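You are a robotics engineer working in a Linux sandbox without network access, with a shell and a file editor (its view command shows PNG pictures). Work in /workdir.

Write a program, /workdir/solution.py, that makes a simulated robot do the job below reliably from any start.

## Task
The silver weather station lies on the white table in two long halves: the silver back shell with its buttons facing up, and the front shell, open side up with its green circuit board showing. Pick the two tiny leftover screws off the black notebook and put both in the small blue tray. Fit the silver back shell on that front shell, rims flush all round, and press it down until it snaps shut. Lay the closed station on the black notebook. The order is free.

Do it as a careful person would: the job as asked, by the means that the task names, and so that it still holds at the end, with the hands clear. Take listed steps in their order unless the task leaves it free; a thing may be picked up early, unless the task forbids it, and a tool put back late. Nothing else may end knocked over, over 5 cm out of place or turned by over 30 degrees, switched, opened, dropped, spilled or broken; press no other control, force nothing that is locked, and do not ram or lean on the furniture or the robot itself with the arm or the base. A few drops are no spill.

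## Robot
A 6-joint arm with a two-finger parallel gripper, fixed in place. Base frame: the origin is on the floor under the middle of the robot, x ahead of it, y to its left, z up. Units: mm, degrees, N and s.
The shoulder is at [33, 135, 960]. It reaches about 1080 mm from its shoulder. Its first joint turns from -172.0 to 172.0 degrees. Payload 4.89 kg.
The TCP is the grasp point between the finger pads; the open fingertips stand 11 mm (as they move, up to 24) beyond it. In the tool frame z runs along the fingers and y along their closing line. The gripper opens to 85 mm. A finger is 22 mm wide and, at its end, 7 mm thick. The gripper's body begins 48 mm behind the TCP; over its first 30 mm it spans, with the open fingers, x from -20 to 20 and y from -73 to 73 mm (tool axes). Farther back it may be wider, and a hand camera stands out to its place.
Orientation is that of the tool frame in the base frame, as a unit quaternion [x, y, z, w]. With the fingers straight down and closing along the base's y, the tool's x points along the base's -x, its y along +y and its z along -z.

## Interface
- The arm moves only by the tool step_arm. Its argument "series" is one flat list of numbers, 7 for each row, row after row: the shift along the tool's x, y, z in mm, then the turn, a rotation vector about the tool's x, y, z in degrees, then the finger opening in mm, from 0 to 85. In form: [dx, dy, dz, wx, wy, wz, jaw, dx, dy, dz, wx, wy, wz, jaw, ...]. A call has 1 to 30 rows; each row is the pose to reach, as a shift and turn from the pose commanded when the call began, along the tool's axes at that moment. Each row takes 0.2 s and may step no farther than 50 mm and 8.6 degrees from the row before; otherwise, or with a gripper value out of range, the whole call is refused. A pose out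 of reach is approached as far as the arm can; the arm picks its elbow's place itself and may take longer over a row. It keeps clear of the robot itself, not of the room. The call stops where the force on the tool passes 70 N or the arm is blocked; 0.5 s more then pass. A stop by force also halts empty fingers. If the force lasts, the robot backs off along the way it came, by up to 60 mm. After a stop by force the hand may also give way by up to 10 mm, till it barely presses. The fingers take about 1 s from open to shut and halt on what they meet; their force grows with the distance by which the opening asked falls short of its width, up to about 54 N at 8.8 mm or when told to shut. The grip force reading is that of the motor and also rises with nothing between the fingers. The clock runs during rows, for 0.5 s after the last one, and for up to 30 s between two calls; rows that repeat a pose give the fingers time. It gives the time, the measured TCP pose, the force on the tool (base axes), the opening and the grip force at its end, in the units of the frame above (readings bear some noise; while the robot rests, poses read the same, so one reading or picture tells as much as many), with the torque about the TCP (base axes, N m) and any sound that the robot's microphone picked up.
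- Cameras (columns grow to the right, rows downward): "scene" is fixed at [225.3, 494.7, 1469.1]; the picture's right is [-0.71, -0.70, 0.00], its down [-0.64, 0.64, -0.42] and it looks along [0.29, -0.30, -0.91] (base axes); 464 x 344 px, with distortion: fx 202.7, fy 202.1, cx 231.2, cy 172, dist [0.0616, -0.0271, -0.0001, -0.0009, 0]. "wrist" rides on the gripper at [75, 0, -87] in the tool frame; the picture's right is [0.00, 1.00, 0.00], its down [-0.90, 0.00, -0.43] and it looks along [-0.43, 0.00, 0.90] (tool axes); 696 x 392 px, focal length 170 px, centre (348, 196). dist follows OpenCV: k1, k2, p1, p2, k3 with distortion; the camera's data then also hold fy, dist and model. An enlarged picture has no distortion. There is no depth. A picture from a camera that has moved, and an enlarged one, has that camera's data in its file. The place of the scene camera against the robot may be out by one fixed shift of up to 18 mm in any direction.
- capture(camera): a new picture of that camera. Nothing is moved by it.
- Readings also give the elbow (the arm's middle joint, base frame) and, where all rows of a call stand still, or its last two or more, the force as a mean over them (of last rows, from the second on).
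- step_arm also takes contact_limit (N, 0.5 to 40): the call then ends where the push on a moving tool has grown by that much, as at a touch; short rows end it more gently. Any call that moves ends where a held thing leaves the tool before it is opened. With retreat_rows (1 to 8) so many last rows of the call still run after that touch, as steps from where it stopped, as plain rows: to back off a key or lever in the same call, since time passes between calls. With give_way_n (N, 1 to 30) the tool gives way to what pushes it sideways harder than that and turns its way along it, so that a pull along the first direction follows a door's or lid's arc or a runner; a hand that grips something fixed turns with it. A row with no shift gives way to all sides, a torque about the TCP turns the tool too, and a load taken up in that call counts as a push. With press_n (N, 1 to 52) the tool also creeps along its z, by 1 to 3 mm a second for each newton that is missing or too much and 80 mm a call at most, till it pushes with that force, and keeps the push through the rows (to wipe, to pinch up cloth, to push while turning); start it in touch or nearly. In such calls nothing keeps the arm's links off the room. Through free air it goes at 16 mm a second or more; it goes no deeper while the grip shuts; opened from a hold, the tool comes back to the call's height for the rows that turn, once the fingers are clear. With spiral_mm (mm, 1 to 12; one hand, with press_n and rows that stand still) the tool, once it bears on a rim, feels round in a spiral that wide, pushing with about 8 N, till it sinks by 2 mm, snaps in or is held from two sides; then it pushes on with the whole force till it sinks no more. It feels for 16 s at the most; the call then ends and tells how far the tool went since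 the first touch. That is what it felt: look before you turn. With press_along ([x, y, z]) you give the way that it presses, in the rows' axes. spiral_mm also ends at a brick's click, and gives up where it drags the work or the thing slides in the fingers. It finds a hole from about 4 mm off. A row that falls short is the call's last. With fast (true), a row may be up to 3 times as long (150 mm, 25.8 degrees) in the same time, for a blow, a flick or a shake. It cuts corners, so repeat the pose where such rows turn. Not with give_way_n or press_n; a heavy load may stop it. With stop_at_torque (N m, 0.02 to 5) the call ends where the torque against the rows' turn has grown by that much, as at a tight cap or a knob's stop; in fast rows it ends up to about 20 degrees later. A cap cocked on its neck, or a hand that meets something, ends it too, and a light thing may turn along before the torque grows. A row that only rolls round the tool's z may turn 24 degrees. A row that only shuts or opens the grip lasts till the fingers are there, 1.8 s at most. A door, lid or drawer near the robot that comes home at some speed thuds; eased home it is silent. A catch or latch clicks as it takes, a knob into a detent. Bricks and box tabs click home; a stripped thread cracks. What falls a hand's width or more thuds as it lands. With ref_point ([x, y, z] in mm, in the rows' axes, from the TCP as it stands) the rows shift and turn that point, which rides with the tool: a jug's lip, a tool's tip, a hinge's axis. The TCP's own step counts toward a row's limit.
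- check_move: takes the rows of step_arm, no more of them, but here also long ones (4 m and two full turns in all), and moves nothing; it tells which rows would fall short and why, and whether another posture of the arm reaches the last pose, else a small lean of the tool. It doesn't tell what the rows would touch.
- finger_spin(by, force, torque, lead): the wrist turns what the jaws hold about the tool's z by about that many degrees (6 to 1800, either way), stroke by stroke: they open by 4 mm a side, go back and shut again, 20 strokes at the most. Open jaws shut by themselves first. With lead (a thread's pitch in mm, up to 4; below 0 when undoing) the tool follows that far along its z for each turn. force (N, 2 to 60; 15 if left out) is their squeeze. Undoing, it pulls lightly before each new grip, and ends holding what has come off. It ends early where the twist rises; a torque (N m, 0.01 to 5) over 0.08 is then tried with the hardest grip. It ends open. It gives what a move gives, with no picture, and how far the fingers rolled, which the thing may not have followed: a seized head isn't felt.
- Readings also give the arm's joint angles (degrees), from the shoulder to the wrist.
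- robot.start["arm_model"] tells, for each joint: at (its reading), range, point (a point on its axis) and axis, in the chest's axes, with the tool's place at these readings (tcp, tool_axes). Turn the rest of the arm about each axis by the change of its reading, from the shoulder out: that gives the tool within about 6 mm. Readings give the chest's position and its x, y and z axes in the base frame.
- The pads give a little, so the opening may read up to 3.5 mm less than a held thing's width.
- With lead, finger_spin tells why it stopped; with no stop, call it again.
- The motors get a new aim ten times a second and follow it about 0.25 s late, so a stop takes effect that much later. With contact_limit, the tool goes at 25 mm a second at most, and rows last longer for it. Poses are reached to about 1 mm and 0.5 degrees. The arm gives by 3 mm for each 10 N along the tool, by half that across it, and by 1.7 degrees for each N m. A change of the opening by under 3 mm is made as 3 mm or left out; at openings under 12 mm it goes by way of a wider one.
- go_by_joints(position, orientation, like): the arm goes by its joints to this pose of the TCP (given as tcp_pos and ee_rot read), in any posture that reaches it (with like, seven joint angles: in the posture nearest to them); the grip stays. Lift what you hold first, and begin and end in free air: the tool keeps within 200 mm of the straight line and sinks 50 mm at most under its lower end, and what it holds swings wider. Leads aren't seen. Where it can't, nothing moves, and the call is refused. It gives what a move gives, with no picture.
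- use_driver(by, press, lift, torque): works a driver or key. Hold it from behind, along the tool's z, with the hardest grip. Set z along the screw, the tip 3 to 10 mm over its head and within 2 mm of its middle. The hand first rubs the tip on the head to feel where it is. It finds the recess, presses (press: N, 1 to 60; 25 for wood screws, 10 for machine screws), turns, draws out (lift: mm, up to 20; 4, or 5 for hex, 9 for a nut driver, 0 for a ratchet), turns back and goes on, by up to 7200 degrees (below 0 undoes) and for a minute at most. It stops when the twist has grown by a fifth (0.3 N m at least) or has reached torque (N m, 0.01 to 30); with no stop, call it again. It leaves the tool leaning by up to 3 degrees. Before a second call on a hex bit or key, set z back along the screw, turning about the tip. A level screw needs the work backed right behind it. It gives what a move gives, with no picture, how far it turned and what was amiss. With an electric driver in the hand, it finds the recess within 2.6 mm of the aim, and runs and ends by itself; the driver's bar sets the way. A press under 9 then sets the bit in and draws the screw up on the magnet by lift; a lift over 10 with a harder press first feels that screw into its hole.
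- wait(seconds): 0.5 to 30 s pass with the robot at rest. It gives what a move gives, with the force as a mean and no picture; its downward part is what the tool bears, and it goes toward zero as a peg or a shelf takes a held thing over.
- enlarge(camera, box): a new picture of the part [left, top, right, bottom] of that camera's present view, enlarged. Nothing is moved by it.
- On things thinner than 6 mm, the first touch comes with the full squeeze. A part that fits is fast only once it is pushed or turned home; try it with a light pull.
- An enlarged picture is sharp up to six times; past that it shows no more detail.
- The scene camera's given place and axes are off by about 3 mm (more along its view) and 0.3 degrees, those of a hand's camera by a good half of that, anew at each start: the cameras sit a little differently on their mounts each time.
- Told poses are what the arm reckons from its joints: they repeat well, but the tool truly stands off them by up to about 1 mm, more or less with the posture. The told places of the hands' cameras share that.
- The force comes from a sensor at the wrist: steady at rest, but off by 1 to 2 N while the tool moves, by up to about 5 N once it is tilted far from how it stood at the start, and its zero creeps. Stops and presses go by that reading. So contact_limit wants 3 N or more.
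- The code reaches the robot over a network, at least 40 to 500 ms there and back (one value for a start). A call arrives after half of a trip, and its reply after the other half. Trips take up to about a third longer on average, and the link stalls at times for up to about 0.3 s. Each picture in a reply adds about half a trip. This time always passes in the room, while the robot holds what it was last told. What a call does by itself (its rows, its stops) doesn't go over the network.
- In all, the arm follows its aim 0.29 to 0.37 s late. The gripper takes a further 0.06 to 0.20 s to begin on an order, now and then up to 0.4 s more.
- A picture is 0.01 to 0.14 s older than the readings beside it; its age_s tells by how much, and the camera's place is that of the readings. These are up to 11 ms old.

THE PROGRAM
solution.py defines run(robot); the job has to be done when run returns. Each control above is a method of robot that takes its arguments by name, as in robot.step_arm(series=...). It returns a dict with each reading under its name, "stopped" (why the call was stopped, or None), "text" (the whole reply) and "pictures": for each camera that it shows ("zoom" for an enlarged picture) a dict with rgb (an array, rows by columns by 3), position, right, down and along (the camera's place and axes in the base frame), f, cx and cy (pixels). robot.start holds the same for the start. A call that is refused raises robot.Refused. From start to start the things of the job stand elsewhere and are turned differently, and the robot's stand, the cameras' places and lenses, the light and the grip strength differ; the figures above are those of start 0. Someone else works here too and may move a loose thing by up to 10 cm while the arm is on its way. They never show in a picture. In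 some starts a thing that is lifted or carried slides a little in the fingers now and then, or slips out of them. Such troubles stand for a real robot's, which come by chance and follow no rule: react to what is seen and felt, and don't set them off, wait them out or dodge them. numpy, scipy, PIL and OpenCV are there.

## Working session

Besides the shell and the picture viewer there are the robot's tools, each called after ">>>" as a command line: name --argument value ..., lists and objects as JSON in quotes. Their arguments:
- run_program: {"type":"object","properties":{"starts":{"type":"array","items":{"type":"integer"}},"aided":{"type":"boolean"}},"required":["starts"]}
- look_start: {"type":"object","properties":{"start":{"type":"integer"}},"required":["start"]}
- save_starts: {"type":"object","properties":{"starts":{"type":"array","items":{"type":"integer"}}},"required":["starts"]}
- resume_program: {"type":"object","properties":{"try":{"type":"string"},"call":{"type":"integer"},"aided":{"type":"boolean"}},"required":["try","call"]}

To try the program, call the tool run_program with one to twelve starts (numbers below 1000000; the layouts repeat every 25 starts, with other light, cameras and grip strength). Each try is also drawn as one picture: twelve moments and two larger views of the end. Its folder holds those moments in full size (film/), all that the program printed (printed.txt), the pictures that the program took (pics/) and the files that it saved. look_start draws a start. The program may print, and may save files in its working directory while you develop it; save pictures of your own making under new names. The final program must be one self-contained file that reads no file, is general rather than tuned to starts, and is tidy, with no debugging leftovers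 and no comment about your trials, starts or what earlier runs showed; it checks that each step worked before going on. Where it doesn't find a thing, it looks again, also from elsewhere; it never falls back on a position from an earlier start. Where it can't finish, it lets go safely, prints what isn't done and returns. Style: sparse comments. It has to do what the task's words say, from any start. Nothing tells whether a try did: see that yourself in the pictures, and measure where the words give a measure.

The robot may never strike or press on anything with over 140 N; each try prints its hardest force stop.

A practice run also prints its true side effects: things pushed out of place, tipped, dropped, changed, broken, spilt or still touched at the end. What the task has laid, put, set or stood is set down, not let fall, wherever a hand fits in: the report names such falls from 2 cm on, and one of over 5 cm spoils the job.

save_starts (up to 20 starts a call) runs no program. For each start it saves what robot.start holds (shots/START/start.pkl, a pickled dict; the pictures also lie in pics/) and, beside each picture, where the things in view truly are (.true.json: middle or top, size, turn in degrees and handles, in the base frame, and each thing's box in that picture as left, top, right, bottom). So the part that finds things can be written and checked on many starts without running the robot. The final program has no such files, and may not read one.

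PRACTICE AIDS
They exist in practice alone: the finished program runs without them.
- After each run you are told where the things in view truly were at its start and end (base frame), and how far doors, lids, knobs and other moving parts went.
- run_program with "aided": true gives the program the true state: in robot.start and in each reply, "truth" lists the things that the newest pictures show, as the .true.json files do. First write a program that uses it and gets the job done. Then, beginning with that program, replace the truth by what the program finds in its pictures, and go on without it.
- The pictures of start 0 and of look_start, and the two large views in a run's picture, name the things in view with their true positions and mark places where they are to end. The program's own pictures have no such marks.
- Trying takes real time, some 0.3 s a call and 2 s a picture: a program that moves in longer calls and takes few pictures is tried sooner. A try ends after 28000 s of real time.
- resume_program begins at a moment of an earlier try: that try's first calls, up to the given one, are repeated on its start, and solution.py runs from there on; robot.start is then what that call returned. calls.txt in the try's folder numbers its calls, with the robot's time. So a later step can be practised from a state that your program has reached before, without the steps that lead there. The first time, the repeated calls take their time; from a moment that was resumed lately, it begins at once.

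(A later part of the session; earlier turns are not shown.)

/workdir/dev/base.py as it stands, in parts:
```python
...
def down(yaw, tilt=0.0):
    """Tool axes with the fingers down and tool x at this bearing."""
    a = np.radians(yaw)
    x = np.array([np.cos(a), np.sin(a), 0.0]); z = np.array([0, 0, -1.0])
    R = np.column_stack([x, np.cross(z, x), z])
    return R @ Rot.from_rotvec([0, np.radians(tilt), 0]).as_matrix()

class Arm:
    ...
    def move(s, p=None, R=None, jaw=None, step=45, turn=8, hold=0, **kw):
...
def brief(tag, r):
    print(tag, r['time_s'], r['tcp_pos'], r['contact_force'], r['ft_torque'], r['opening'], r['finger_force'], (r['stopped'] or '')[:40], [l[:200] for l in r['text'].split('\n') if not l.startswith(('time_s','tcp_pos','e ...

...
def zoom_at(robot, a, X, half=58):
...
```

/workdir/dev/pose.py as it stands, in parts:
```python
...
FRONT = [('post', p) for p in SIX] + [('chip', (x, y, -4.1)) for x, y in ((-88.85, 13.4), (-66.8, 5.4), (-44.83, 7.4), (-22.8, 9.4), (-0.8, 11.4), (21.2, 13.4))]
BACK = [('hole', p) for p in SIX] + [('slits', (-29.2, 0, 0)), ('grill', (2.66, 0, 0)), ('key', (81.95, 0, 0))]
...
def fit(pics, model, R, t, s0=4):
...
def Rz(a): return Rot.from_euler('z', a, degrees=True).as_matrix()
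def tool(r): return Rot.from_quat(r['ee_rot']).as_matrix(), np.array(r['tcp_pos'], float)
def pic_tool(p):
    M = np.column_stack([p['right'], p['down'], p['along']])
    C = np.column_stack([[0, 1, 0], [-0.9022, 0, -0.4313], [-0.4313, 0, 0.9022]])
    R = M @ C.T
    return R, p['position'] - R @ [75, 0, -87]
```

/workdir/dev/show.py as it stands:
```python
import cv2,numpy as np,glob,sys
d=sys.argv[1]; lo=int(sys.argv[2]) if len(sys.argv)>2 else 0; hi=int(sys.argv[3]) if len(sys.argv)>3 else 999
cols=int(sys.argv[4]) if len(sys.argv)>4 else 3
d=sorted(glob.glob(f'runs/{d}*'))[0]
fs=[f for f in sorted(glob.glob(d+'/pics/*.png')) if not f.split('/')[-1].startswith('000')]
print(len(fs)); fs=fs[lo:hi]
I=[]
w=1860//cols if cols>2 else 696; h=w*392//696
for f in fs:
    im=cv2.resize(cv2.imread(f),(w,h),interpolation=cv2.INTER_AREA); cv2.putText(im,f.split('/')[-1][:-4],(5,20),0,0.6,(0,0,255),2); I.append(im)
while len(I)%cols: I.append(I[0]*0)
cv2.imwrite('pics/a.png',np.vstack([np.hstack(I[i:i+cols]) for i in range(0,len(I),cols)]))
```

View /workdir/pics/a.png

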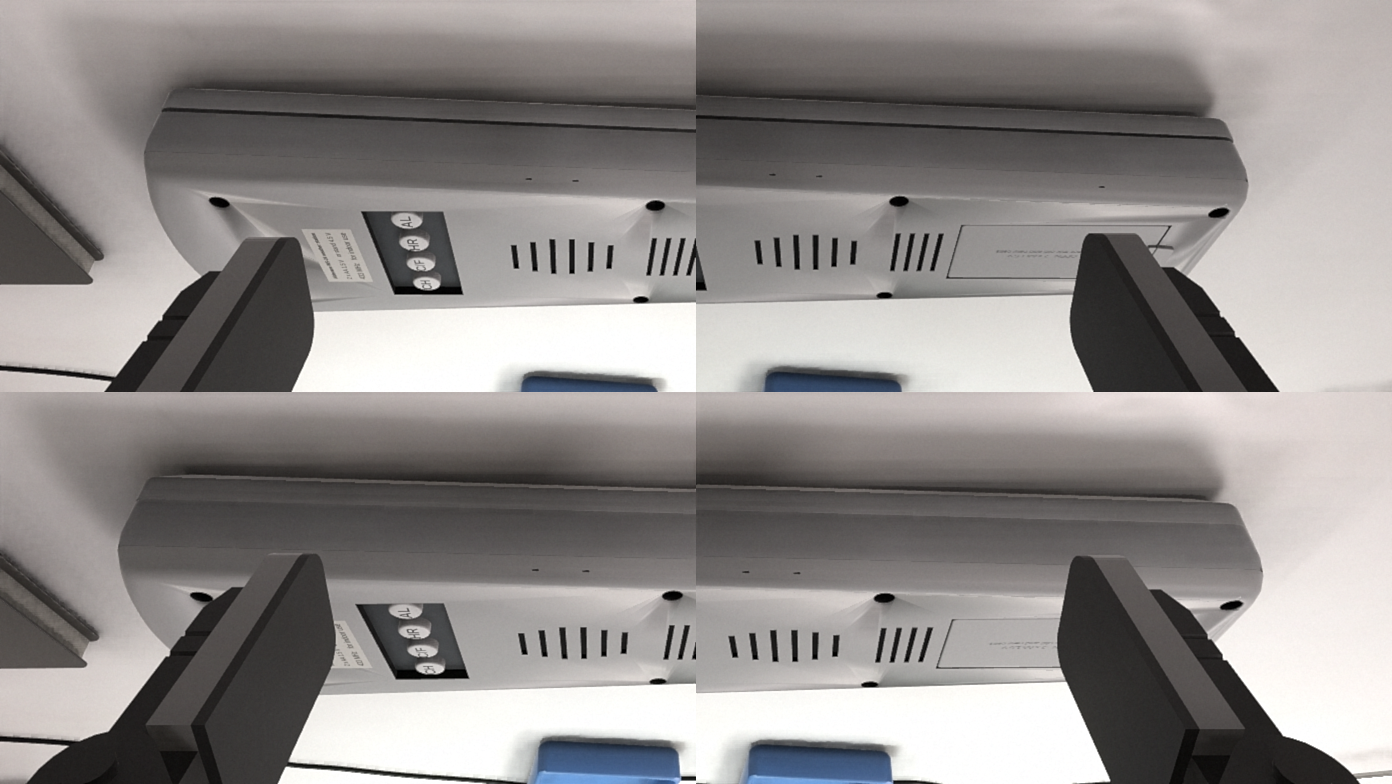

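View /workdir/pics/b.png

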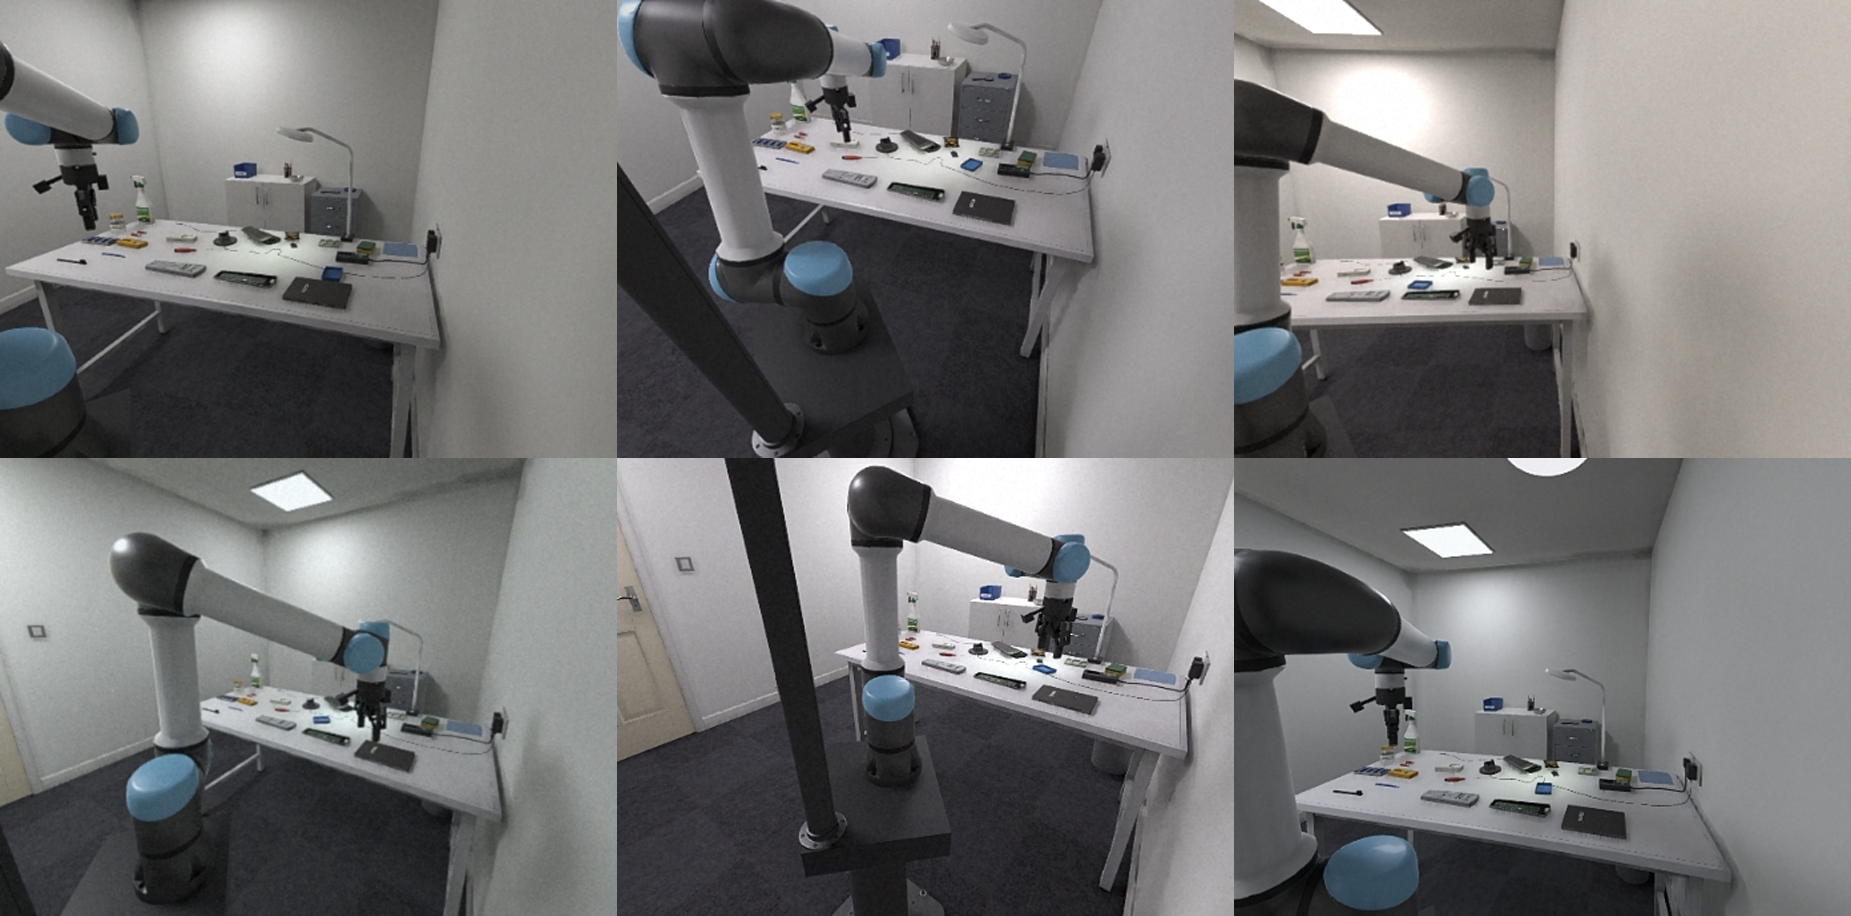

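```bash
cd /workdir && cat > dev/lamp2.py <<'E'
import pickle,cv2,numpy as np
A=np.zeros((3,3));b=np.zeros(3)
for s,uv,F in ((2,(223,101),(530,530)),(8,(264,25),(495,495)),(16,(245,163),(530,460))):
    p=pickle.load(open(f'shots/{s}/start.pkl','rb'))['pictures']['scene']
    K=np.array([[p['f'],0,p['cx']],[0,p['fy'],p['cy']],[0,0,1]])
    x,y=cv2.undistortPoints(np.array([[uv]],float),K,p['dist'])[0,0]
    d=p['along']+x*p['right']+y*p['down'];d/=np.linalg.norm(d);o=p['position']-[F[0],F[1],0]
    M=np.eye(3)-np.outer(d,d);A+=M;b+=M@o
print(np.linalg.solve(A,b))
E
python3 dev/lamp2.py
```

```text
[ 288.29258667  159.81169559 1276.30632816]
```

View /workdir/pics/ms1.png

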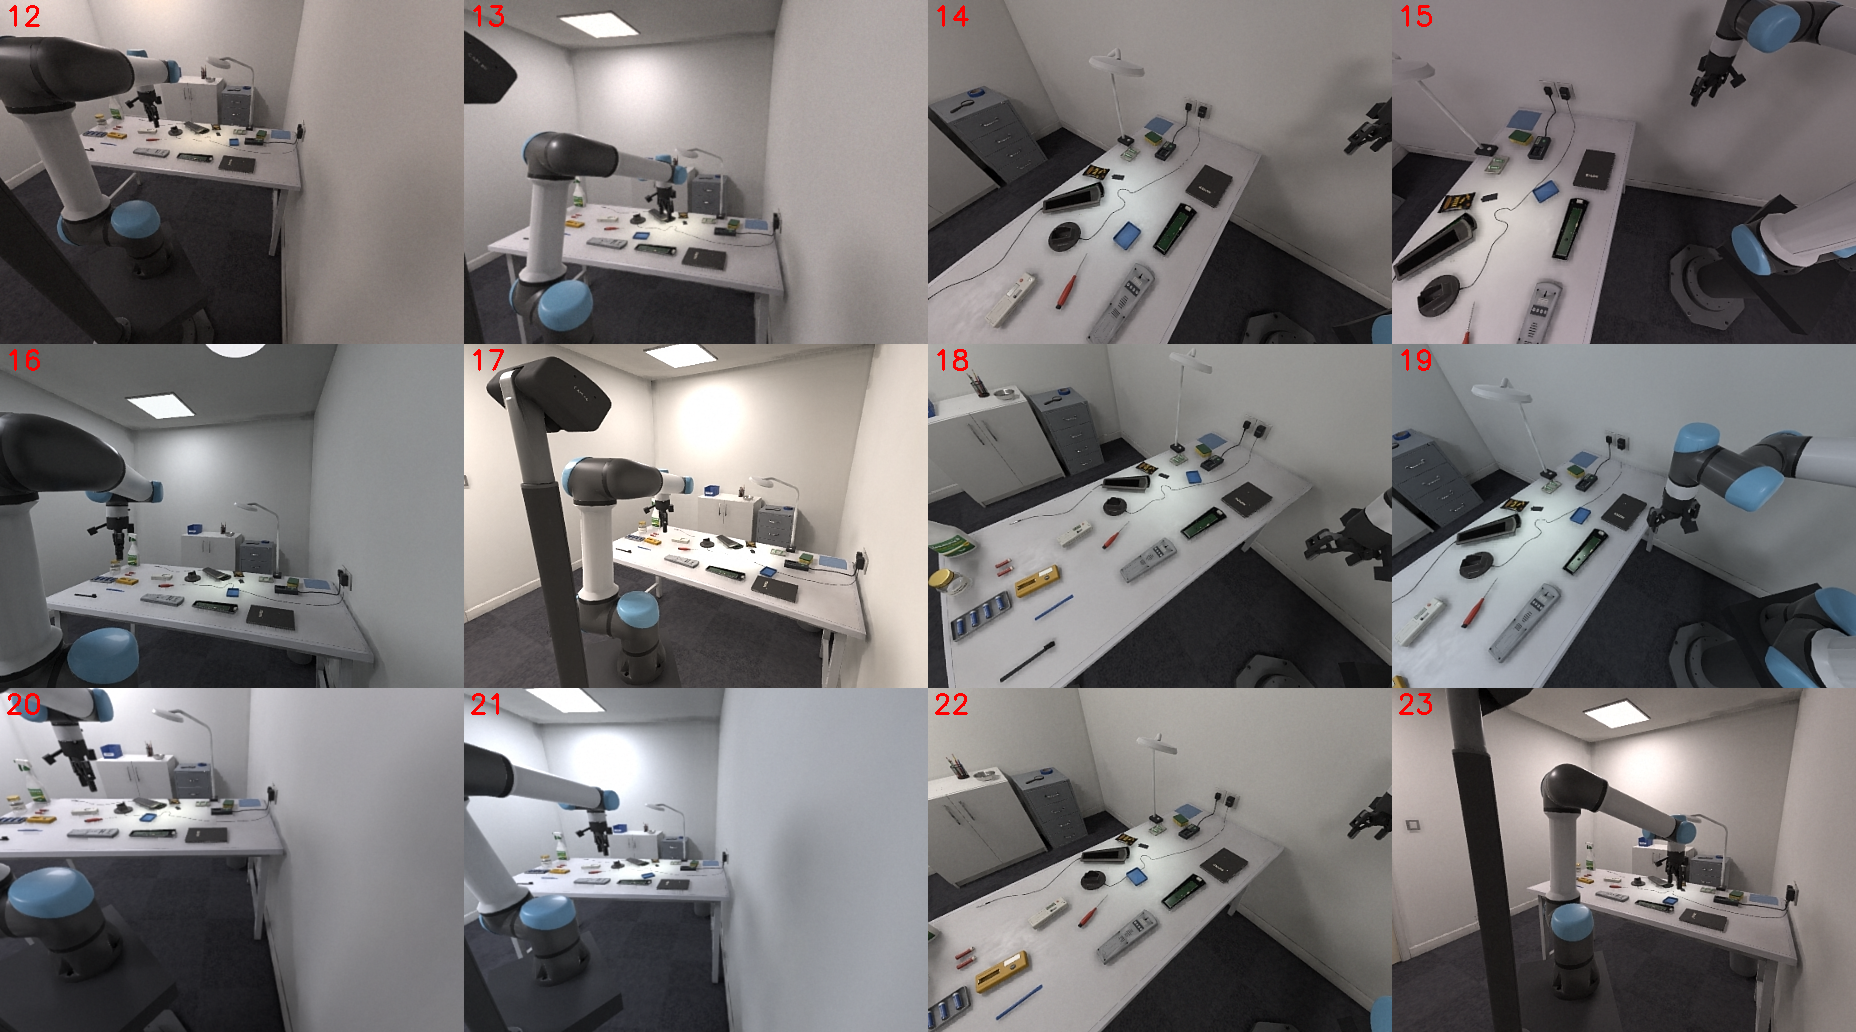

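```bash
cd /workdir && cat > dev/ex7.py <<'E'

def run(robot):
    a = Arm(robot)
    R0 = down(135); P = np.array([560, 500, 850.])
    def rep(tag):
        Rm, pm = tool(a.last)
        print(tag, 'cmd', (a.p - P).round(2), 'err', (pm - a.p).round(2), np.degrees(Rot.from_matrix(Rm @ a.R.T).as_rotvec()).round(2), a.last['joint angles'])
    a.move(P, R0, hold=4); rep('arrive')
    for k in range(3): a.move(hold=2); rep('still')
    for k in range(10): a.move(a.p + [0.2, 0, 0], hold=2); rep('x.2')
    for k in range(6): a.move(a.p + [0, 0, -1], hold=2); rep('z1')
    for k in range(8): a.move(R=Rz(0.1) @ a.R, hold=2); rep('yaw.1')
    for k in range(5):
        a.move(P + [0, 0, 10], R0, hold=2); rep('up')
        a.move(P, R0, step=1, hold=2); rep('dn')
    for k in range(4):
        a.move(P + [0, 0, 10], R0, hold=2); rep('up')
        a.move(P, R0, step=1, hold=2, contact_limit=4); rep('dn cl')
    print(robot.check_move(series=[0, 0, -100, 0, 0, 0, 85, 0, 900, 0, 0, 0, 0, 85]))
    a.move([500, 250, 1000], down(135))
    a.move([500, 250, 1000], down(135, 75))
    a.move([500, 250, 1000], down(135, 150))
    robot.capture(camera='wrist')
    a.move([500, 250, 1000], down(135, 75))
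E
sed -i 's/a.move(\[500, 250, 1000\], down(135, 150))/a.move([500, 250, 1100], down(135, 120))/' dev/ex7.py
cat dev/base.py dev/pose.py dev/ex7.py > solution.py
```

```text
(no output)
```

>>> run_program --starts '[0]'

```text
start 0: the program ran to its end; ended at 86 s after 52 calls; force stops 0; side effects: none; picture: runs/010_start0/film.png
truly, at the start (base frame, mm): screw tray middle [720.0, 652.0, 770.0], turned -144.0 degrees; silver weather station middle [566.0, 495.0, 767.0], turned -45.0 degrees; notebook middle [750.0, 283.0, 766.0], turned 45.0 degrees
truly, at the end (base frame, mm): screw tray middle [720.0, 652.0, 770.0], turned -144.0 degrees; silver weather station middle [566.0, 495.0, 767.0], turned -45.0 degrees; notebook middle [750.0, 283.0, 766.0], turned 45.0 degrees
truly, parts that move: silver station hour button slides from 0 (shut) to 1 (open) mm: -0 at the start, -0 to -0 on the way, -0 at the end; silver station unit button slides from 0 (shut) to 1 (open) mm: -0 at the start, -0 to -0 on the way, -0 at the end; silver station alarm button slides from 0 (shut) to 1 (open) mm: -0 at the start, -0 to -0 on the way, -0 at the end; silver station channel button slides from 0 (shut) to 1 (open) mm: -0 at the start, -0 to -0 on the way, -0 at the end
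1, 38.2, 0.0, 83.8, 122.0, 90.3, 78.7]
yaw.1 cmd [ 2.  0. -6.] err [-0.9  0.   0.1] [-0.3  -0.13 -0.26] [34.1, 38.2, 0.0, 83.8, 122.0, 90.3, 78.7]
yaw.1 cmd [ 2.  0. -6.] err [-0.9  0.   0.1] [-0.3  -0.13  0.15] [34.1, 38.2, 0.0, 83.8, 122.0, 90.3, 78.2]
up cmd [ 0.  0. 10.] err [-0.4  0.   0.5] [-0.3  -0.12 -0.03] [34.2, 36.9, 0.0, 83.3, 120.2, 90.3, 79.2]
dn cmd [0. 0. 0.] err [-0.6 -0.1  0.3] [-0.3  -0.12 -0.03] [34.2, 37.7, 0.0, 83.8, 121.4, 90.3, 79.2]
up cmd [ 0.  0. 10.] err [-0.9 -0.2  0.1] [-0.3  -0.12 -0.03] [34.2, 36.9, 0.0, 83.3, 120.3, 90.3, 79.2]
dn cmd [0. 0. 0.] err [-0.6  0.1 -0.2] [-0.3  -0.12 -0.03] [34.2, 37.6, 0.0, 83.8, 121.4, 90.3, 79.2]
up cmd [ 0.  0. 10.] err [-0.8  0.   0. ] [-0.3  -0.12 -0.03] [34.2, 36.9, 0.0, 83.3, 120.3, 90.3, 79.2]
dn cmd [0. 0. 0.] err [-0.8  0.1 -0.2] [-0.3  -0.12 -0.03] [34.2, 37.6, 0.0, 83.8, 121.5, 90.3, 79.2]
up cmd [ 0.  0. 10.] err [-0.9  0.  -0.3] [-0.3  -0.12 -0.03] [34.2, 36.9, 0.0, 83.4, 120.3, 90.3, 79.2]
dn cmd [0. 0. 0.] err [-1.3 -0.1 -0.5] [-0.3  -0.12 -0.03] [34.2, 37.6, 0.0, 83.9, 121.5, 90.3, 79.2]
up cmd [ 0.  0. 10.] err [-1.2 -0.2  0.6] [-0.3  -0.12 -0.03] [34.2, 36.9, 0.0, 83.4, 120.2, 90.3, 79.2]
dn cmd [0. 0. 0.] err [-0.7  0.4  0.6] [-0.3  -0.12 -0.03] [34.2, 37.7, 0.0, 83.7, 121.3, 90.3, 79.3]
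up cmd [ 0.  0. 10.] err [-0.5  0.3  0. ] [-0.3  -0.12 -0.03] [34.2, 37.0, 0.0, 83.2, 120.2, 90.3, 79.3]
dn cl cmd [0. 0. 0.] err [-0.6  0.3 -0.3] [-0.3  -0.12 -0.03] [34.2, 37.7, 0.0, 83.7, 121.4, 90.3, 79.3]
up cmd [ 0.  0. 10.] err [-0.7  0.5  0. ] [-0.3  -0.12 -0.03] [34.2, 37.0, 0.0, 83.3, 120.2, 90.3, 79.3]
dn cl cmd [0. 0. 0.] err [-0.8  0.5  0.2] [-0.3  -0.12 -0.03] [34.2, 37.7, 0.0, 83.7, 121.4, 90.3, 79.3]
up cmd [ 0.  0. 10.] err [-0.9  0.5 -0.4] [-0.3  -0.12 -0.03] [34.2, 37.0, 0.0, 83.3, 120.3, 90.3, 79.3]
dn cl cmd [0. 0. 0.] err [-1.1  0.4 -0.2] [-0.3  -0.12 -0.03] [34.2, 37.7, 0.0, 83.8, 121.4, 90.3, 79.3]
up cmd [ 0.  0. 10.] err [-0.8  0.3 -0.3] [-0.3  -0.12 -0.03] [34.2, 37.0, 0.0, 83.3, 120.3, 90.3, 79.3]
dn cl cmd [0. 0. 0.] err [-0.9  0.4 -0.5] [-0.3  -0.12 -0.03] [34.2, 37.7, 0.0, 83.8, 121.5, 90.3, 79.3]
{'stopped': None, 'text': 'would fall short: row 2 (row 2: joint 3 at its end (1 is at the shoulder); short by 711.0 mm and 0.0 degrees; no clear posture reaches the last pose from here)', 'would fall short': 'row 2 (row 2: joint 3 at its end (1 is at the shoulder); short by 711.0 mm and 0.0 degrees; no clear posture reaches the last pose from here)', 'pictures': {}}
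```

```bash
cd /workdir && head -30 runs/010_start0/printed.txt | cut -c1-140
```

```text
arrive cmd [0. 0. 0.] err [-0.1  0.   0. ] [-0.15 -0.06 -0.13] [34.2, 37.7, 0.0, 83.7, 121.4, 90.3, 79.3]
still cmd [0. 0. 0.] err [-0.1  0.   0. ] [-0.3  -0.12 -0.13] [34.2, 37.7, 0.0, 83.7, 121.4, 90.3, 79.3]
still cmd [0. 0. 0.] err [-0.1  0.   0. ] [-0.3  -0.12 -0.13] [34.2, 37.7, 0.0, 83.7, 121.4, 90.3, 79.3]
still cmd [0. 0. 0.] err [-0.1  0.   0. ] [-0.3  -0.12 -0.13] [34.2, 37.7, 0.0, 83.7, 121.4, 90.3, 79.3]
x.2 cmd [0.2 0.  0. ] err [-0.3  0.   0. ] [-0.3  -0.12 -0.13] [34.2, 37.7, 0.0, 83.7, 121.4, 90.3, 79.3]
x.2 cmd [0.4 0.  0. ] err [-0.5  0.   0. ] [-0.3  -0.12 -0.13] [34.2, 37.7, 0.0, 83.7, 121.4, 90.3, 79.3]
x.2 cmd [0.6 0.  0. ] err [-0.7  0.   0. ] [-0.3  -0.12 -0.13] [34.2, 37.7, 0.0, 83.7, 121.4, 90.3, 79.3]
x.2 cmd [0.8 0.  0. ] err [-0.5 -0.7  0.2] [-0.3  -0.12 -0.13] [34.1, 37.7, 0.0, 83.7, 121.4, 90.3, 79.2]
x.2 cmd [1. 0. 0.] err [-0.7 -0.7  0.2] [-0.3  -0.12 -0.13] [34.1, 37.7, 0.0, 83.7, 121.4, 90.3, 79.2]
x.2 cmd [1.2 0.  0. ] err [-0.   0.2  0.1] [-0.3  -0.12 -0.13] [34.1, 37.8, 0.0, 83.5, 121.3, 90.3, 79.2]
x.2 cmd [1.4 0.  0. ] err [-0.2  0.2  0.1] [-0.3  -0.12 -0.13] [34.1, 37.8, 0.0, 83.5, 121.3, 90.3, 79.2]
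x.2 cmd [1.6 0.  0. ] err [-0.4  0.2  0.1] [-0.3  -0.12 -0.13] [34.1, 37.8, 0.0, 83.5, 121.3, 90.3, 79.2]
x.2 cmd [1.8 0.  0. ] err [-0.6  0.2  0.1] [-0.3  -0.12 -0.13] [34.1, 37.8, 0.0, 83.5, 121.3, 90.3, 79.2]
x.2 cmd [2. 0. 0.] err [-0.8  0.2  0.1] [-0.3  -0.12 -0.13] [34.1, 37.8, 0.0, 83.5, 121.3, 90.3, 79.2]
z1 cmd [ 2.  0. -1.] err [-1.  -0.1  0.3] [-0.3  -0.12 -0.13] [34.1, 37.9, 0.0, 83.5, 121.4, 90.3, 79.2]
z1 cmd [ 2.  0. -2.] err [-0.9  0.2  0. ] [-0.3  -0.12 -0.13] [34.1, 37.9, 0.0, 83.6, 121.5, 90.3, 79.2]
z1 cmd [ 2.  0. -3.] err [-0.9  0.   0. ] [-0.3  -0.12 -0.13] [34.1, 38.0, 0.0, 83.6, 121.6, 90.3, 79.2]
z1 cmd [ 2.  0. -4.] err [-1.   0.1  0. ] [-0.3  -0.12 -0.13] [34.1, 38.1, 0.0, 83.7, 121.7, 90.3, 79.2]
z1 cmd [ 2.  0. -5.] err [-0.8  0.1  0. ] [-0.3  -0.12 -0.13] [34.1, 38.2, 0.0, 83.7, 121.9, 90.3, 79.2]
z1 cmd [ 2.  0. -6.] err [-1.   0.   0.1] [-0.3  -0.12 -0.13] [34.1, 38.2, 0.0, 83.8, 122.0, 90.3, 79.2]
yaw.1 cmd [ 2.  0. -6.] err [-0.9  0.   0.1] [-0.3  -0.12 -0.23] [34.1, 38.2, 0.0, 83.8, 122.0, 90.3, 79.2]
yaw.1 cmd [ 2.  0. -6.] err [-0.9  0.   0.1] [-0.3  -0.12 -0.33] [34.1, 38.2, 0.0, 83.8, 122.0, 90.3, 79.2]
yaw.1 cmd [ 2.  0. -6.] err [-0.9  0.   0.1] [-0.3  -0.12  0.14] [34.1, 38.2, 0.0, 83.8, 122.0, 90.3, 78.7]
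yaw.1 cmd [ 2.  0. -6.] err [-0.9  0.   0.1] [-0.3  -0.13  0.04] [34.1, 38.2, 0.0, 83.8, 122.0, 90.3, 78.7]
yaw.1 cmd [ 2.  0. -6.] err [-0.9  0.   0.1] [-0.3  -0.13 -0.06] [34.1, 38.2, 0.0, 83.8, 122.0, 90.3, 78.7]
yaw.1 cmd [ 2.  0. -6.] err [-0.9  0.   0.1] [-0.3  -0.13 -0.16] [34.1, 38.2, 0.0, 83.8, 122.0, 90.3, 78.7]
yaw.1 cmd [ 2.  0. -6.] err [-0.9  0.   0.1] [-0.3  -0.13 -0.26] [34.1, 38.2, 0.0, 83.8, 122.0, 90.3, 78.7]
yaw.1 cmd [ 2.  0. -6.] err [-0.9  0.   0.1] [-0.3  -0.13  0.15] [34.1, 38.2, 0.0, 83.8, 122.0, 90.3, 78.2]
up cmd [ 0.  0. 10.] err [-0.4  0.   0.5] [-0.3  -0.12 -0.03] [34.2, 36.9, 0.0, 83.3, 120.2, 90.3, 79.2]
dn cmd [0. 0. 0.] err [-0.6 -0.1  0.3] [-0.3  -0.12 -0.03] [34.2, 37.7, 0.0, 83.8, 121.4, 90.3, 79.2]
```

```bash
cd /workdir && cat > dev/ex8.py <<'E'

def run(robot):
    a = Arm(robot)
    r = robot.wait(seconds=0.5); a.last = r
    a.p = np.array(r['tcp_pos']); a.R = Rot.from_quat(r['ee_rot']).as_matrix(); a.jaw = 64
    u = np.array([1, -1, 0]) / 2 ** .5; v = np.array([1, 1, 0]) / 2 ** .5
    def look(model, R, t, xs, half=100, s0=4):
        return [zoom_at(robot, a, t + R @ [x, 0, 0], half)['pictures']['zoom'] for x in xs]
    RF, tF = Rz(-45), np.array([566, 495.1, 772])
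    Rh = Rot.from_euler('ZYX', [-179.98, -0.07, 178.76], degrees=True).as_matrix(); th = np.array([-7.27, -0.41, 0])
    def held():
        Rt, pt = tool(a.last)
        R, t = Rt @ Rh, pt + Rt @ th
        ps = look(BACK, R, t, (-95, -15), 120); R, t = fit(ps, BACK, R, t)
        Rt, pt = pic_tool(ps[0])
        return R, t, Rt.T @ R, Rt.T @ (t - pt)
    for off in ((0, 0, 0), (0, 1, 0), (0, 2, 0), (1, 0, 0), (2, 0, 0), (-1.2, 0, 0), (-2, 0, 0), (0, 0, 0.7), (0, -3, 0)):
        print('=== offset', off)
        a.move(a.p + [0, 0, 30], hold=1)
        a.move(a.p - 100 * v, hold=4)
        _, _, Rh, th = held()
        RF, tF = fit(look(FRONT, RF, tF, (-95, -10), 100), FRONT, RF, tF)
        RF = Rz(Rot.from_matrix(RF).as_euler('ZYX', degrees=True)[0])
        Rg = RF @ Rz(off[2]) @ Rh.T
        pg = tF + [0, 0, 19.85] + RF @ [off[0], off[1], 0] - Rg @ th
        a.move(pg + [0, 0, 30], Rg)
        a.move(pg + [0, 0, 5], Rg, step=10, hold=3)
        Rm, pm = tool(a.last)
        a.move(a.p + (pg + [0, 0, 5] - pm), hold=2)
        brief('touch', a.move(a.p - [0, 0, 8], step=0.7, contact_limit=4))
        for k in range(2):
            R, t, _, _ = held()
            print('   rel', (RF.T @ (t - tF)).round(2), Rot.from_matrix(RF.T @ R).as_euler('ZYX', degrees=True).round(2))
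            if k == 0: brief('push', a.move(a.p - [0, 0, 2.5], hold=3))
        a.move(a.p + [0, 0, 8], step=2)
E
cat dev/base.py dev/pose.py dev/ex8.py > solution.py
```

```text
(no output)
```

>>> resume_program --try "runs/008_start0" --call 21 --aided true

```text
start 0: the program ran to its end; ended at 151 s after 145 calls; force stops 0; side effects: spare back is still touched; picture: runs/011_start0/film.png
truly, at the start (base frame, mm): screw tray middle [720.0, 652.0, 770.0], turned -144.0 degrees; silver weather station middle [566.0, 495.0, 767.0], turned -45.0 degrees; notebook middle [750.0, 283.0, 766.0], turned 45.0 degrees
truly, at the end (base frame, mm): screw tray middle [720.0, 652.0, 770.0], turned -144.0 degrees; silver weather station middle [565.0, 495.0, 767.0], turned -45.0 degrees; notebook middle [750.0, 283.0, 766.0], turned 45.0 degrees; silver station back shell middle [583.0, 480.0, 788.0], turned -45.0 degrees; silver station battery cover middle [532.0, 531.0, 797.0], turned -45.0 degrees; silver station hour button middle [611.0, 444.0, 795.0], slid to -0.0 (shut 0.0, open 1.0); silver station unit button middle [619.0, 453.0, 795.0], slid to -0.0 (shut 0.0, open 1.0); silver station alarm button middle [602.0, 436.0, 795.0], slid to -0.0 (shut 0.0, open 1.0); silver station channel button middle [628.0, 461.0, 796.0], slid to -0.0 (shut 0.0, open 1.0); stand cord middle [865.0, 501.0, 765.0]; grey station battery cover middle [873.0, 719.0, 762.0], turned -109.0 degrees; cross-head screwdriver middle [449.0, 866.0, 769.0], turned -25.0 degrees; weather station stand middle [603.0, 921.0, 789.0], turned -89.0 degrees; grey station front shell middle [755.0, 909.0, 784.0], turned -83.0 degrees
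truly, parts that move: silver station hour button slides from 0 (shut) to 1 (open) mm: -0 at the start, -0 to -0 on the way, -0 at the end; silver station unit button slides from 0 (shut) to 1 (open) mm: -0 at the start, -0 to -0 on the way, -0 at the end; silver station alarm button slides from 0 (shut) to 1 (open) mm: -0 at the start, -0 to -0 on the way, -0 at the end; silver station channel button slides from 0 (shut) to 1 (open) mm: -0 at the start, -0 to -0 on the way, -0 at the end
71.7 31.1  []
   fit 0 rms nan [567.17 493.83 796.19] [-44.85  -0.25  -0.28]
   rel [ 1.83 -0.1  24.15] [ 0.17 -0.25 -0.28]
=== offset (-1.2, 0, 0)
   fit 0 rms nan [496.07 423.23 831.38] [-4.486e+01 -2.700e-01 -2.000e-02]
   fit 8 rms 0.13 [565.97 495.32 771.98] [-44.99   0.15   0.21]
touch 106.6 [564.6, 501.7, 793.9] [0.0, 0.4, 0.7] [-0.13, -0.01, 0.02] 71.7 30.8 stopped in row 8: the force on the tool  []
   fit 0 rms nan [564.73 496.82 794.74] [-4.483e+01 -4.000e-02 -1.900e-01]
   rel [-1.94  0.18 22.76] [ 0.17 -0.04 -0.19]
push 108.3 [564.3, 501.3, 793.9] [0.7, 0.4, 4.2] [-0.02, 0.07, 0.01] 71.7 30.9  []
   fit 0 rms nan [564.42 496.42 794.72] [-4.483e+01  4.000e-02  2.000e-02]
   rel [-1.87 -0.32 22.74] [0.17 0.04 0.02]
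=== offset (-2, 0, 0)
   fit 0 rms nan [493.53 426.12 830.02] [-4.482e+01  1.500e-01 -3.000e-02]
   fit 8 rms 0.11 [565.92 495.   771.95] [-44.98   0.08   0.27]
touch 120.3 [565.3, 500.6, 795.6] [0.0, 0.2, 0.7] [-0.09, -0.02, 0.0] 70.7 28.0 stopped in row 5: the force on the tool  []
   fit 0 rms nan [564.44 496.16 796.77] [-44.79  -0.1   -0.19]
   rel [-1.87 -0.24 24.82] [ 0.18 -0.1  -0.19]
push 122.0 [565.4, 500.7, 795.6] [-1.0, -0.2, 4.8] [-0.13, -0.01, -0.02] 70.7 28.3  []
   fit 0 rms nan [564.54 496.26 796.77] [-44.79  -0.1   -0.19]
   rel [-1.87 -0.09 24.82] [ 0.18 -0.1  -0.19]
=== offset (0, 0, 0.7)
   fit 0 rms nan [493.54 425.45 832.26] [-44.79   0.05  -0.13]
   fit 8 rms 0.14 [565.97 495.21 771.99] [-44.98   0.13   0.27]
touch 133.6 [567.1, 499.0, 795.7] [-0.2, -0.3, 0.3] [0.06, -0.04, 0.01] 70.7 27.8 stopped in row 4: the force on the tool  []
   fit 0 rms nan [565.45 494.58 797.17] [-44.4   -0.11  -0.08]
   rel [ 0.07 -0.81 25.18] [ 0.58 -0.11 -0.08]
push 135.3 [567.1, 499.0, 795.7] [-1.2, -0.6, 4.3] [-0.03, -0.02, 0.01] 70.7 27.7  []
   fit 0 rms nan [565.45 494.58 797.18] [-4.44e+01 -4.00e-02 -2.30e-01]
   rel [ 0.08 -0.81 25.19] [ 0.58 -0.04 -0.23]
=== offset (0, -3, 0)
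   fit 0 rms nan [494.15 424.38 832.47] [-44.4   -0.11  -0.08]
   fit 8 rms 0.12 [566.04 495.07 771.99] [-44.99   0.09   0.22]
touch 147.6 [566.9, 497.3, 796.9] [-1.1, 0.4, 0.6] [-0.11, -0.19, 0.01] 70.4 29.9 stopped in row 5: the force on the tool  []
   fit 0 rms nan [564.02 493.11 798.8 ] [-44.95  -0.33  -0.06]
   rel [-0.04 -2.82 26.81] [ 0.04 -0.33 -0.06]
push 149.4 [566.5, 496.9, 796.9] [-1.8, -0.3, 6.7] [-0.12, -0.03, 0.01] 70.4 30.6  []
   fit 0 rms nan [563.63 492.7  798.8 ] [-44.84  -0.33  -0.05]
   rel [-0.03 -3.39 26.81] [ 0.14 -0.33 -0.05]
```

```bash
cd /workdir && cut -c1-150 runs/011_start0/printed.txt | head -50; python3 dev/show.py 011 -16 -7; ls runs/011_start0/pics | head -30
```

```text
=== offset (0, 0, 0)
   fit 6 rms 0.14 [495.69 424.29 828.73] [-44.94   0.13   0.2 ]
   fit 8 rms 0.14 [566.05 495.12 772.05] [-45.     0.14   0.21]
touch 36.9 [561.5, 501.0, 795.3] [-0.1, -0.3, 0.3] [0.07, 0.06, -0.01] 71.7 30.9 stopped in row 7: the force on the tool  []
solution.py:102: RuntimeWarning: Mean of empty slice.
  print('   fit', len(obs), 'rms %.2f' % np.sqrt((o.fun[:-6] ** 2).mean()), t.round(2), Rot.from_matrix(R).as_euler('ZYX', degrees=True).round(2))
numpy/_core/_methods.py:144: RuntimeWarning: invalid va
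  ret = ret.dtype.type(ret / rcount)
   fit 0 rms nan [566.34 495.6  795.22] [-44.94   0.07   0.14]
   rel [-0.13  0.55 23.18] [0.06 0.07 0.14]
push 38.7 [561.6, 501.0, 795.2] [-0.2, -0.7, 3.8] [-0.04, 0.16, 0.0] 71.7 30.5  []
   fit 0 rms nan [566.44 495.6  795.14] [-4.495e+01 -2.000e-02 -7.000e-02]
   rel [-0.06  0.62 23.09] [ 0.06 -0.02 -0.07]
=== offset (0, 1, 0)
   fit 0 rms nan [495.24 425.2  830.62] [-44.94   0.07   0.14]
   fit 8 rms 0.12 [566.03 495.21 772.02] [-45.     0.13   0.25]
touch 50.8 [562.7, 501.1, 795.0] [-0.4, -0.4, 1.0] [0.06, 0.01, 0.0] 71.7 30.6 stopped in row 8: the force on the tool  []
   fit 0 rms nan [566.55 495.87 794.95] [-4.492e+01  3.000e-02 -1.300e-01]
   rel [-0.09  0.83 22.93] [ 0.07  0.03 -0.13]
push 52.5 [562.8, 501.1, 794.9] [-0.9, -0.6, 4.5] [-0.07, 0.06, 0.01] 71.7 30.4  []
   fit 0 rms nan [566.65 495.87 794.85] [-4.492e+01 -2.000e-02 -2.300e-01]
   rel [-2.000e-02  9.000e-01  2.284e+01] [ 0.07 -0.02 -0.23]
=== offset (0, 2, 0)
   fit 0 rms nan [495.85 425.47 830.25] [-4.492e+01 -4.000e-02  2.000e-02]
   fit 8 rms 0.15 [566.02 495.1  771.96] [-44.99   0.13   0.23]
touch 65.1 [564.9, 501.5, 793.9] [-0.2, -0.3, 0.3] [0.09, -0.06, -0.01] 71.7 31.2 stopped in row 9: the force on the tool  []
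   fit 0 rms nan [567.9  496.47 794.08] [-4.49e+01 -1.00e-01  4.00e-02]
   rel [ 0.36  2.3  22.11] [ 0.09 -0.1   0.04]
push 66.9 [565.1, 501.7, 793.8] [-1.0, -0.4, 4.0] [0.11, -0.03, 0.01] 71.7 31.0  []
   fit 0 rms nan [568.09 496.67 793.99] [-4.501e+01 -2.500e-01 -2.000e-02]
   rel [ 0.36  2.58 22.03] [-0.02 -0.25 -0.02]
=== offset (1, 0, 0)
   fit 0 rms nan [496.7  425.77 829.27] [-4.49e+01 -4.00e-02 -1.10e-01]
   fit 8 rms 0.16 [565.88 495.31 771.99] [-45.01   0.12   0.26]
touch 78.8 [564.7, 499.6, 795.6] [-0.5, 0.4, 0.0] [-0.09, -0.05, -0.02] 71.7 30.5 stopped in row 6: the force on the tool  []
   fit 0 rms nan [566.74 494.54 795.91] [-44.99  -0.24   0.2 ]
   rel [ 1.15  0.06 23.93] [ 0.02 -0.24  0.2 ]
push 80.6 [564.7, 499.7, 795.5] [-0.5, 0.1, 4.2] [-0.14, 0.08, -0.02] 71.7 30.3  []
   fit 0 rms nan [566.74 494.64 795.82] [-44.99  -0.23  -0.06]
   rel [ 1.08  0.14 23.83] [ 0.02 -0.23 -0.06]
=== offset (2, 0, 0)
   fit 0 rms nan [495.35 423.85 831.31] [-44.88  -0.14   0.15]
   fit 8 rms 0.15 [565.95 495.2  772.04] [-45.02   0.09   0.27]
touch 92.5 [566.0, 498.7, 795.7] [0.1, -0.8, 0.6] [0.07, 0.06, 0.01] 71.7 30.8 stopped in row 6: the force on the tool  []
   fit 0 rms nan [567.17 493.83 796.28] [-4.486e+01 -2.700e-01 -2.000e-02]
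   rel [ 1.83 -0.1  24.24] [ 0.17 -0.27 -0.02]
push 94.2 [566.0, 498.7, 795.6] [-0.1, -0.8, 4.3] [-0.01, 0.14, 0.01] 71.7 31.1  []
   fit 0 rms nan [567.17 493.83 796.19] [-44.85  -0.25  -0.28]
   rel [ 1.83 -0.1  24.15] [ 0.17 -0.25 -0.28]
=== offset (-1.2, 0, 0)
72
030_zoom.json
030_zoom.png
031_zoom.json
031_zoom.png
032_zoom.json
032_zoom.png
033_zoom.json
033_zoom.png
040_zoom.json
040_zoom.png
041_zoom.json
041_zoom.png
043_zoom.json
043_zoom.png
044_zoom.json
044_zoom.png
049_zoom.json
049_zoom.png
050_zoom.json
050_zoom.png
051_zoom.json
051_zoom.png
052_zoom.json
052_zoom.png
058_zoom.json
058_zoom.png
059_zoom.json
059_zoom.png
061_zoom.json
061_zoom.png
```

View /workdir/pics/a.png

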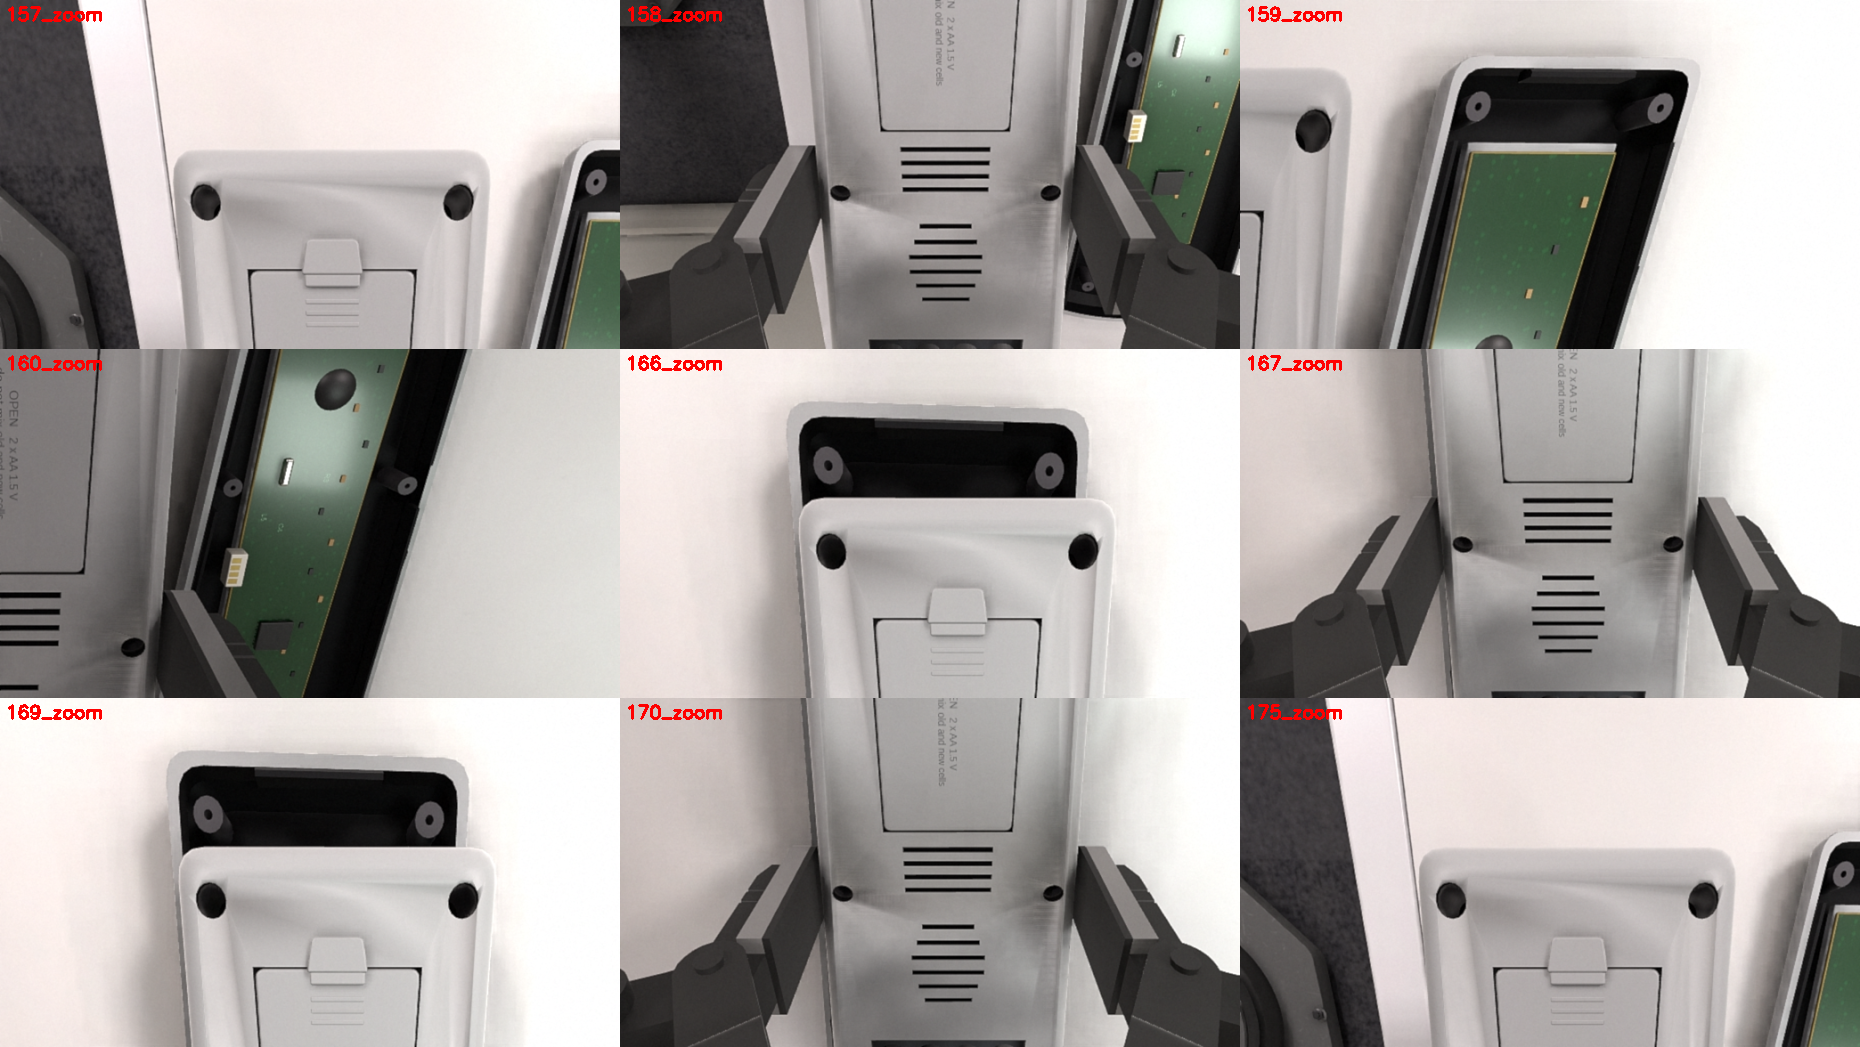

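```bash
cd /workdir && cat > dev/ex9.py <<'E'

def run(robot):
    a = Arm(robot)
    T = {t['name']: t for t in robot.start['truth']}
    F = np.array(T['silver weather station']['centre']); N = np.array(T['notebook']['centre']); TR = np.array(T['screw tray']['centre'])
    def keep(tag, r):
        p = list(r['pictures'].values())[0]
        pickle.dump(dict(pic=p, truth=r['truth'], opening=a.last['opening']), open(tag + '.pkl', 'wb'))
    def mv(p, R, jaw=None, hold=2):
        r = a.move(p, R, jaw, hold=hold)
        if 'short' in r['text']:
            print(r['text']); a.R, a.p = tool(r)
    for k, (b, rc) in enumerate(((45, 580), (70, 600), (45, 730), (20, 600))):
        R = down(b + 180, -20)
        c = np.array([rc * np.cos(np.radians(b)), rc * np.sin(np.radians(b)), 1010])
        mv(c - R @ [75, 0, -87], R, 85)
        keep(f'sv{k}', robot.capture(camera='wrist'))
    R = down(225)
    mv(np.r_[N[:2], 870] + R @ [-55, 0, 0], R)
    keep('nb', robot.capture(camera='wrist'))
    for k, s in enumerate((-52, 52)):
        keep(f'nb{k}', zoom_at(robot, a, N + R @ [10, s, 0], 130))
    b = np.degrees(np.arctan2(TR[1], TR[0]))
    R = down(b + 180, -25)
    mv(np.r_[TR[:2], 880] + down(b + 180) @ [110, 0, 0], R)
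    keep('tray', zoom_at(robot, a, TR, 110))
    mv(None, None, 0, 6)
    keep('shut', robot.enlarge(camera='wrist', box=[290, 190, 406, 255]))
    mv(None, None, 85, 6)
E
cat dev/base.py dev/pose.py dev/ex9.py > solution.py
```

```text
(no output)
```

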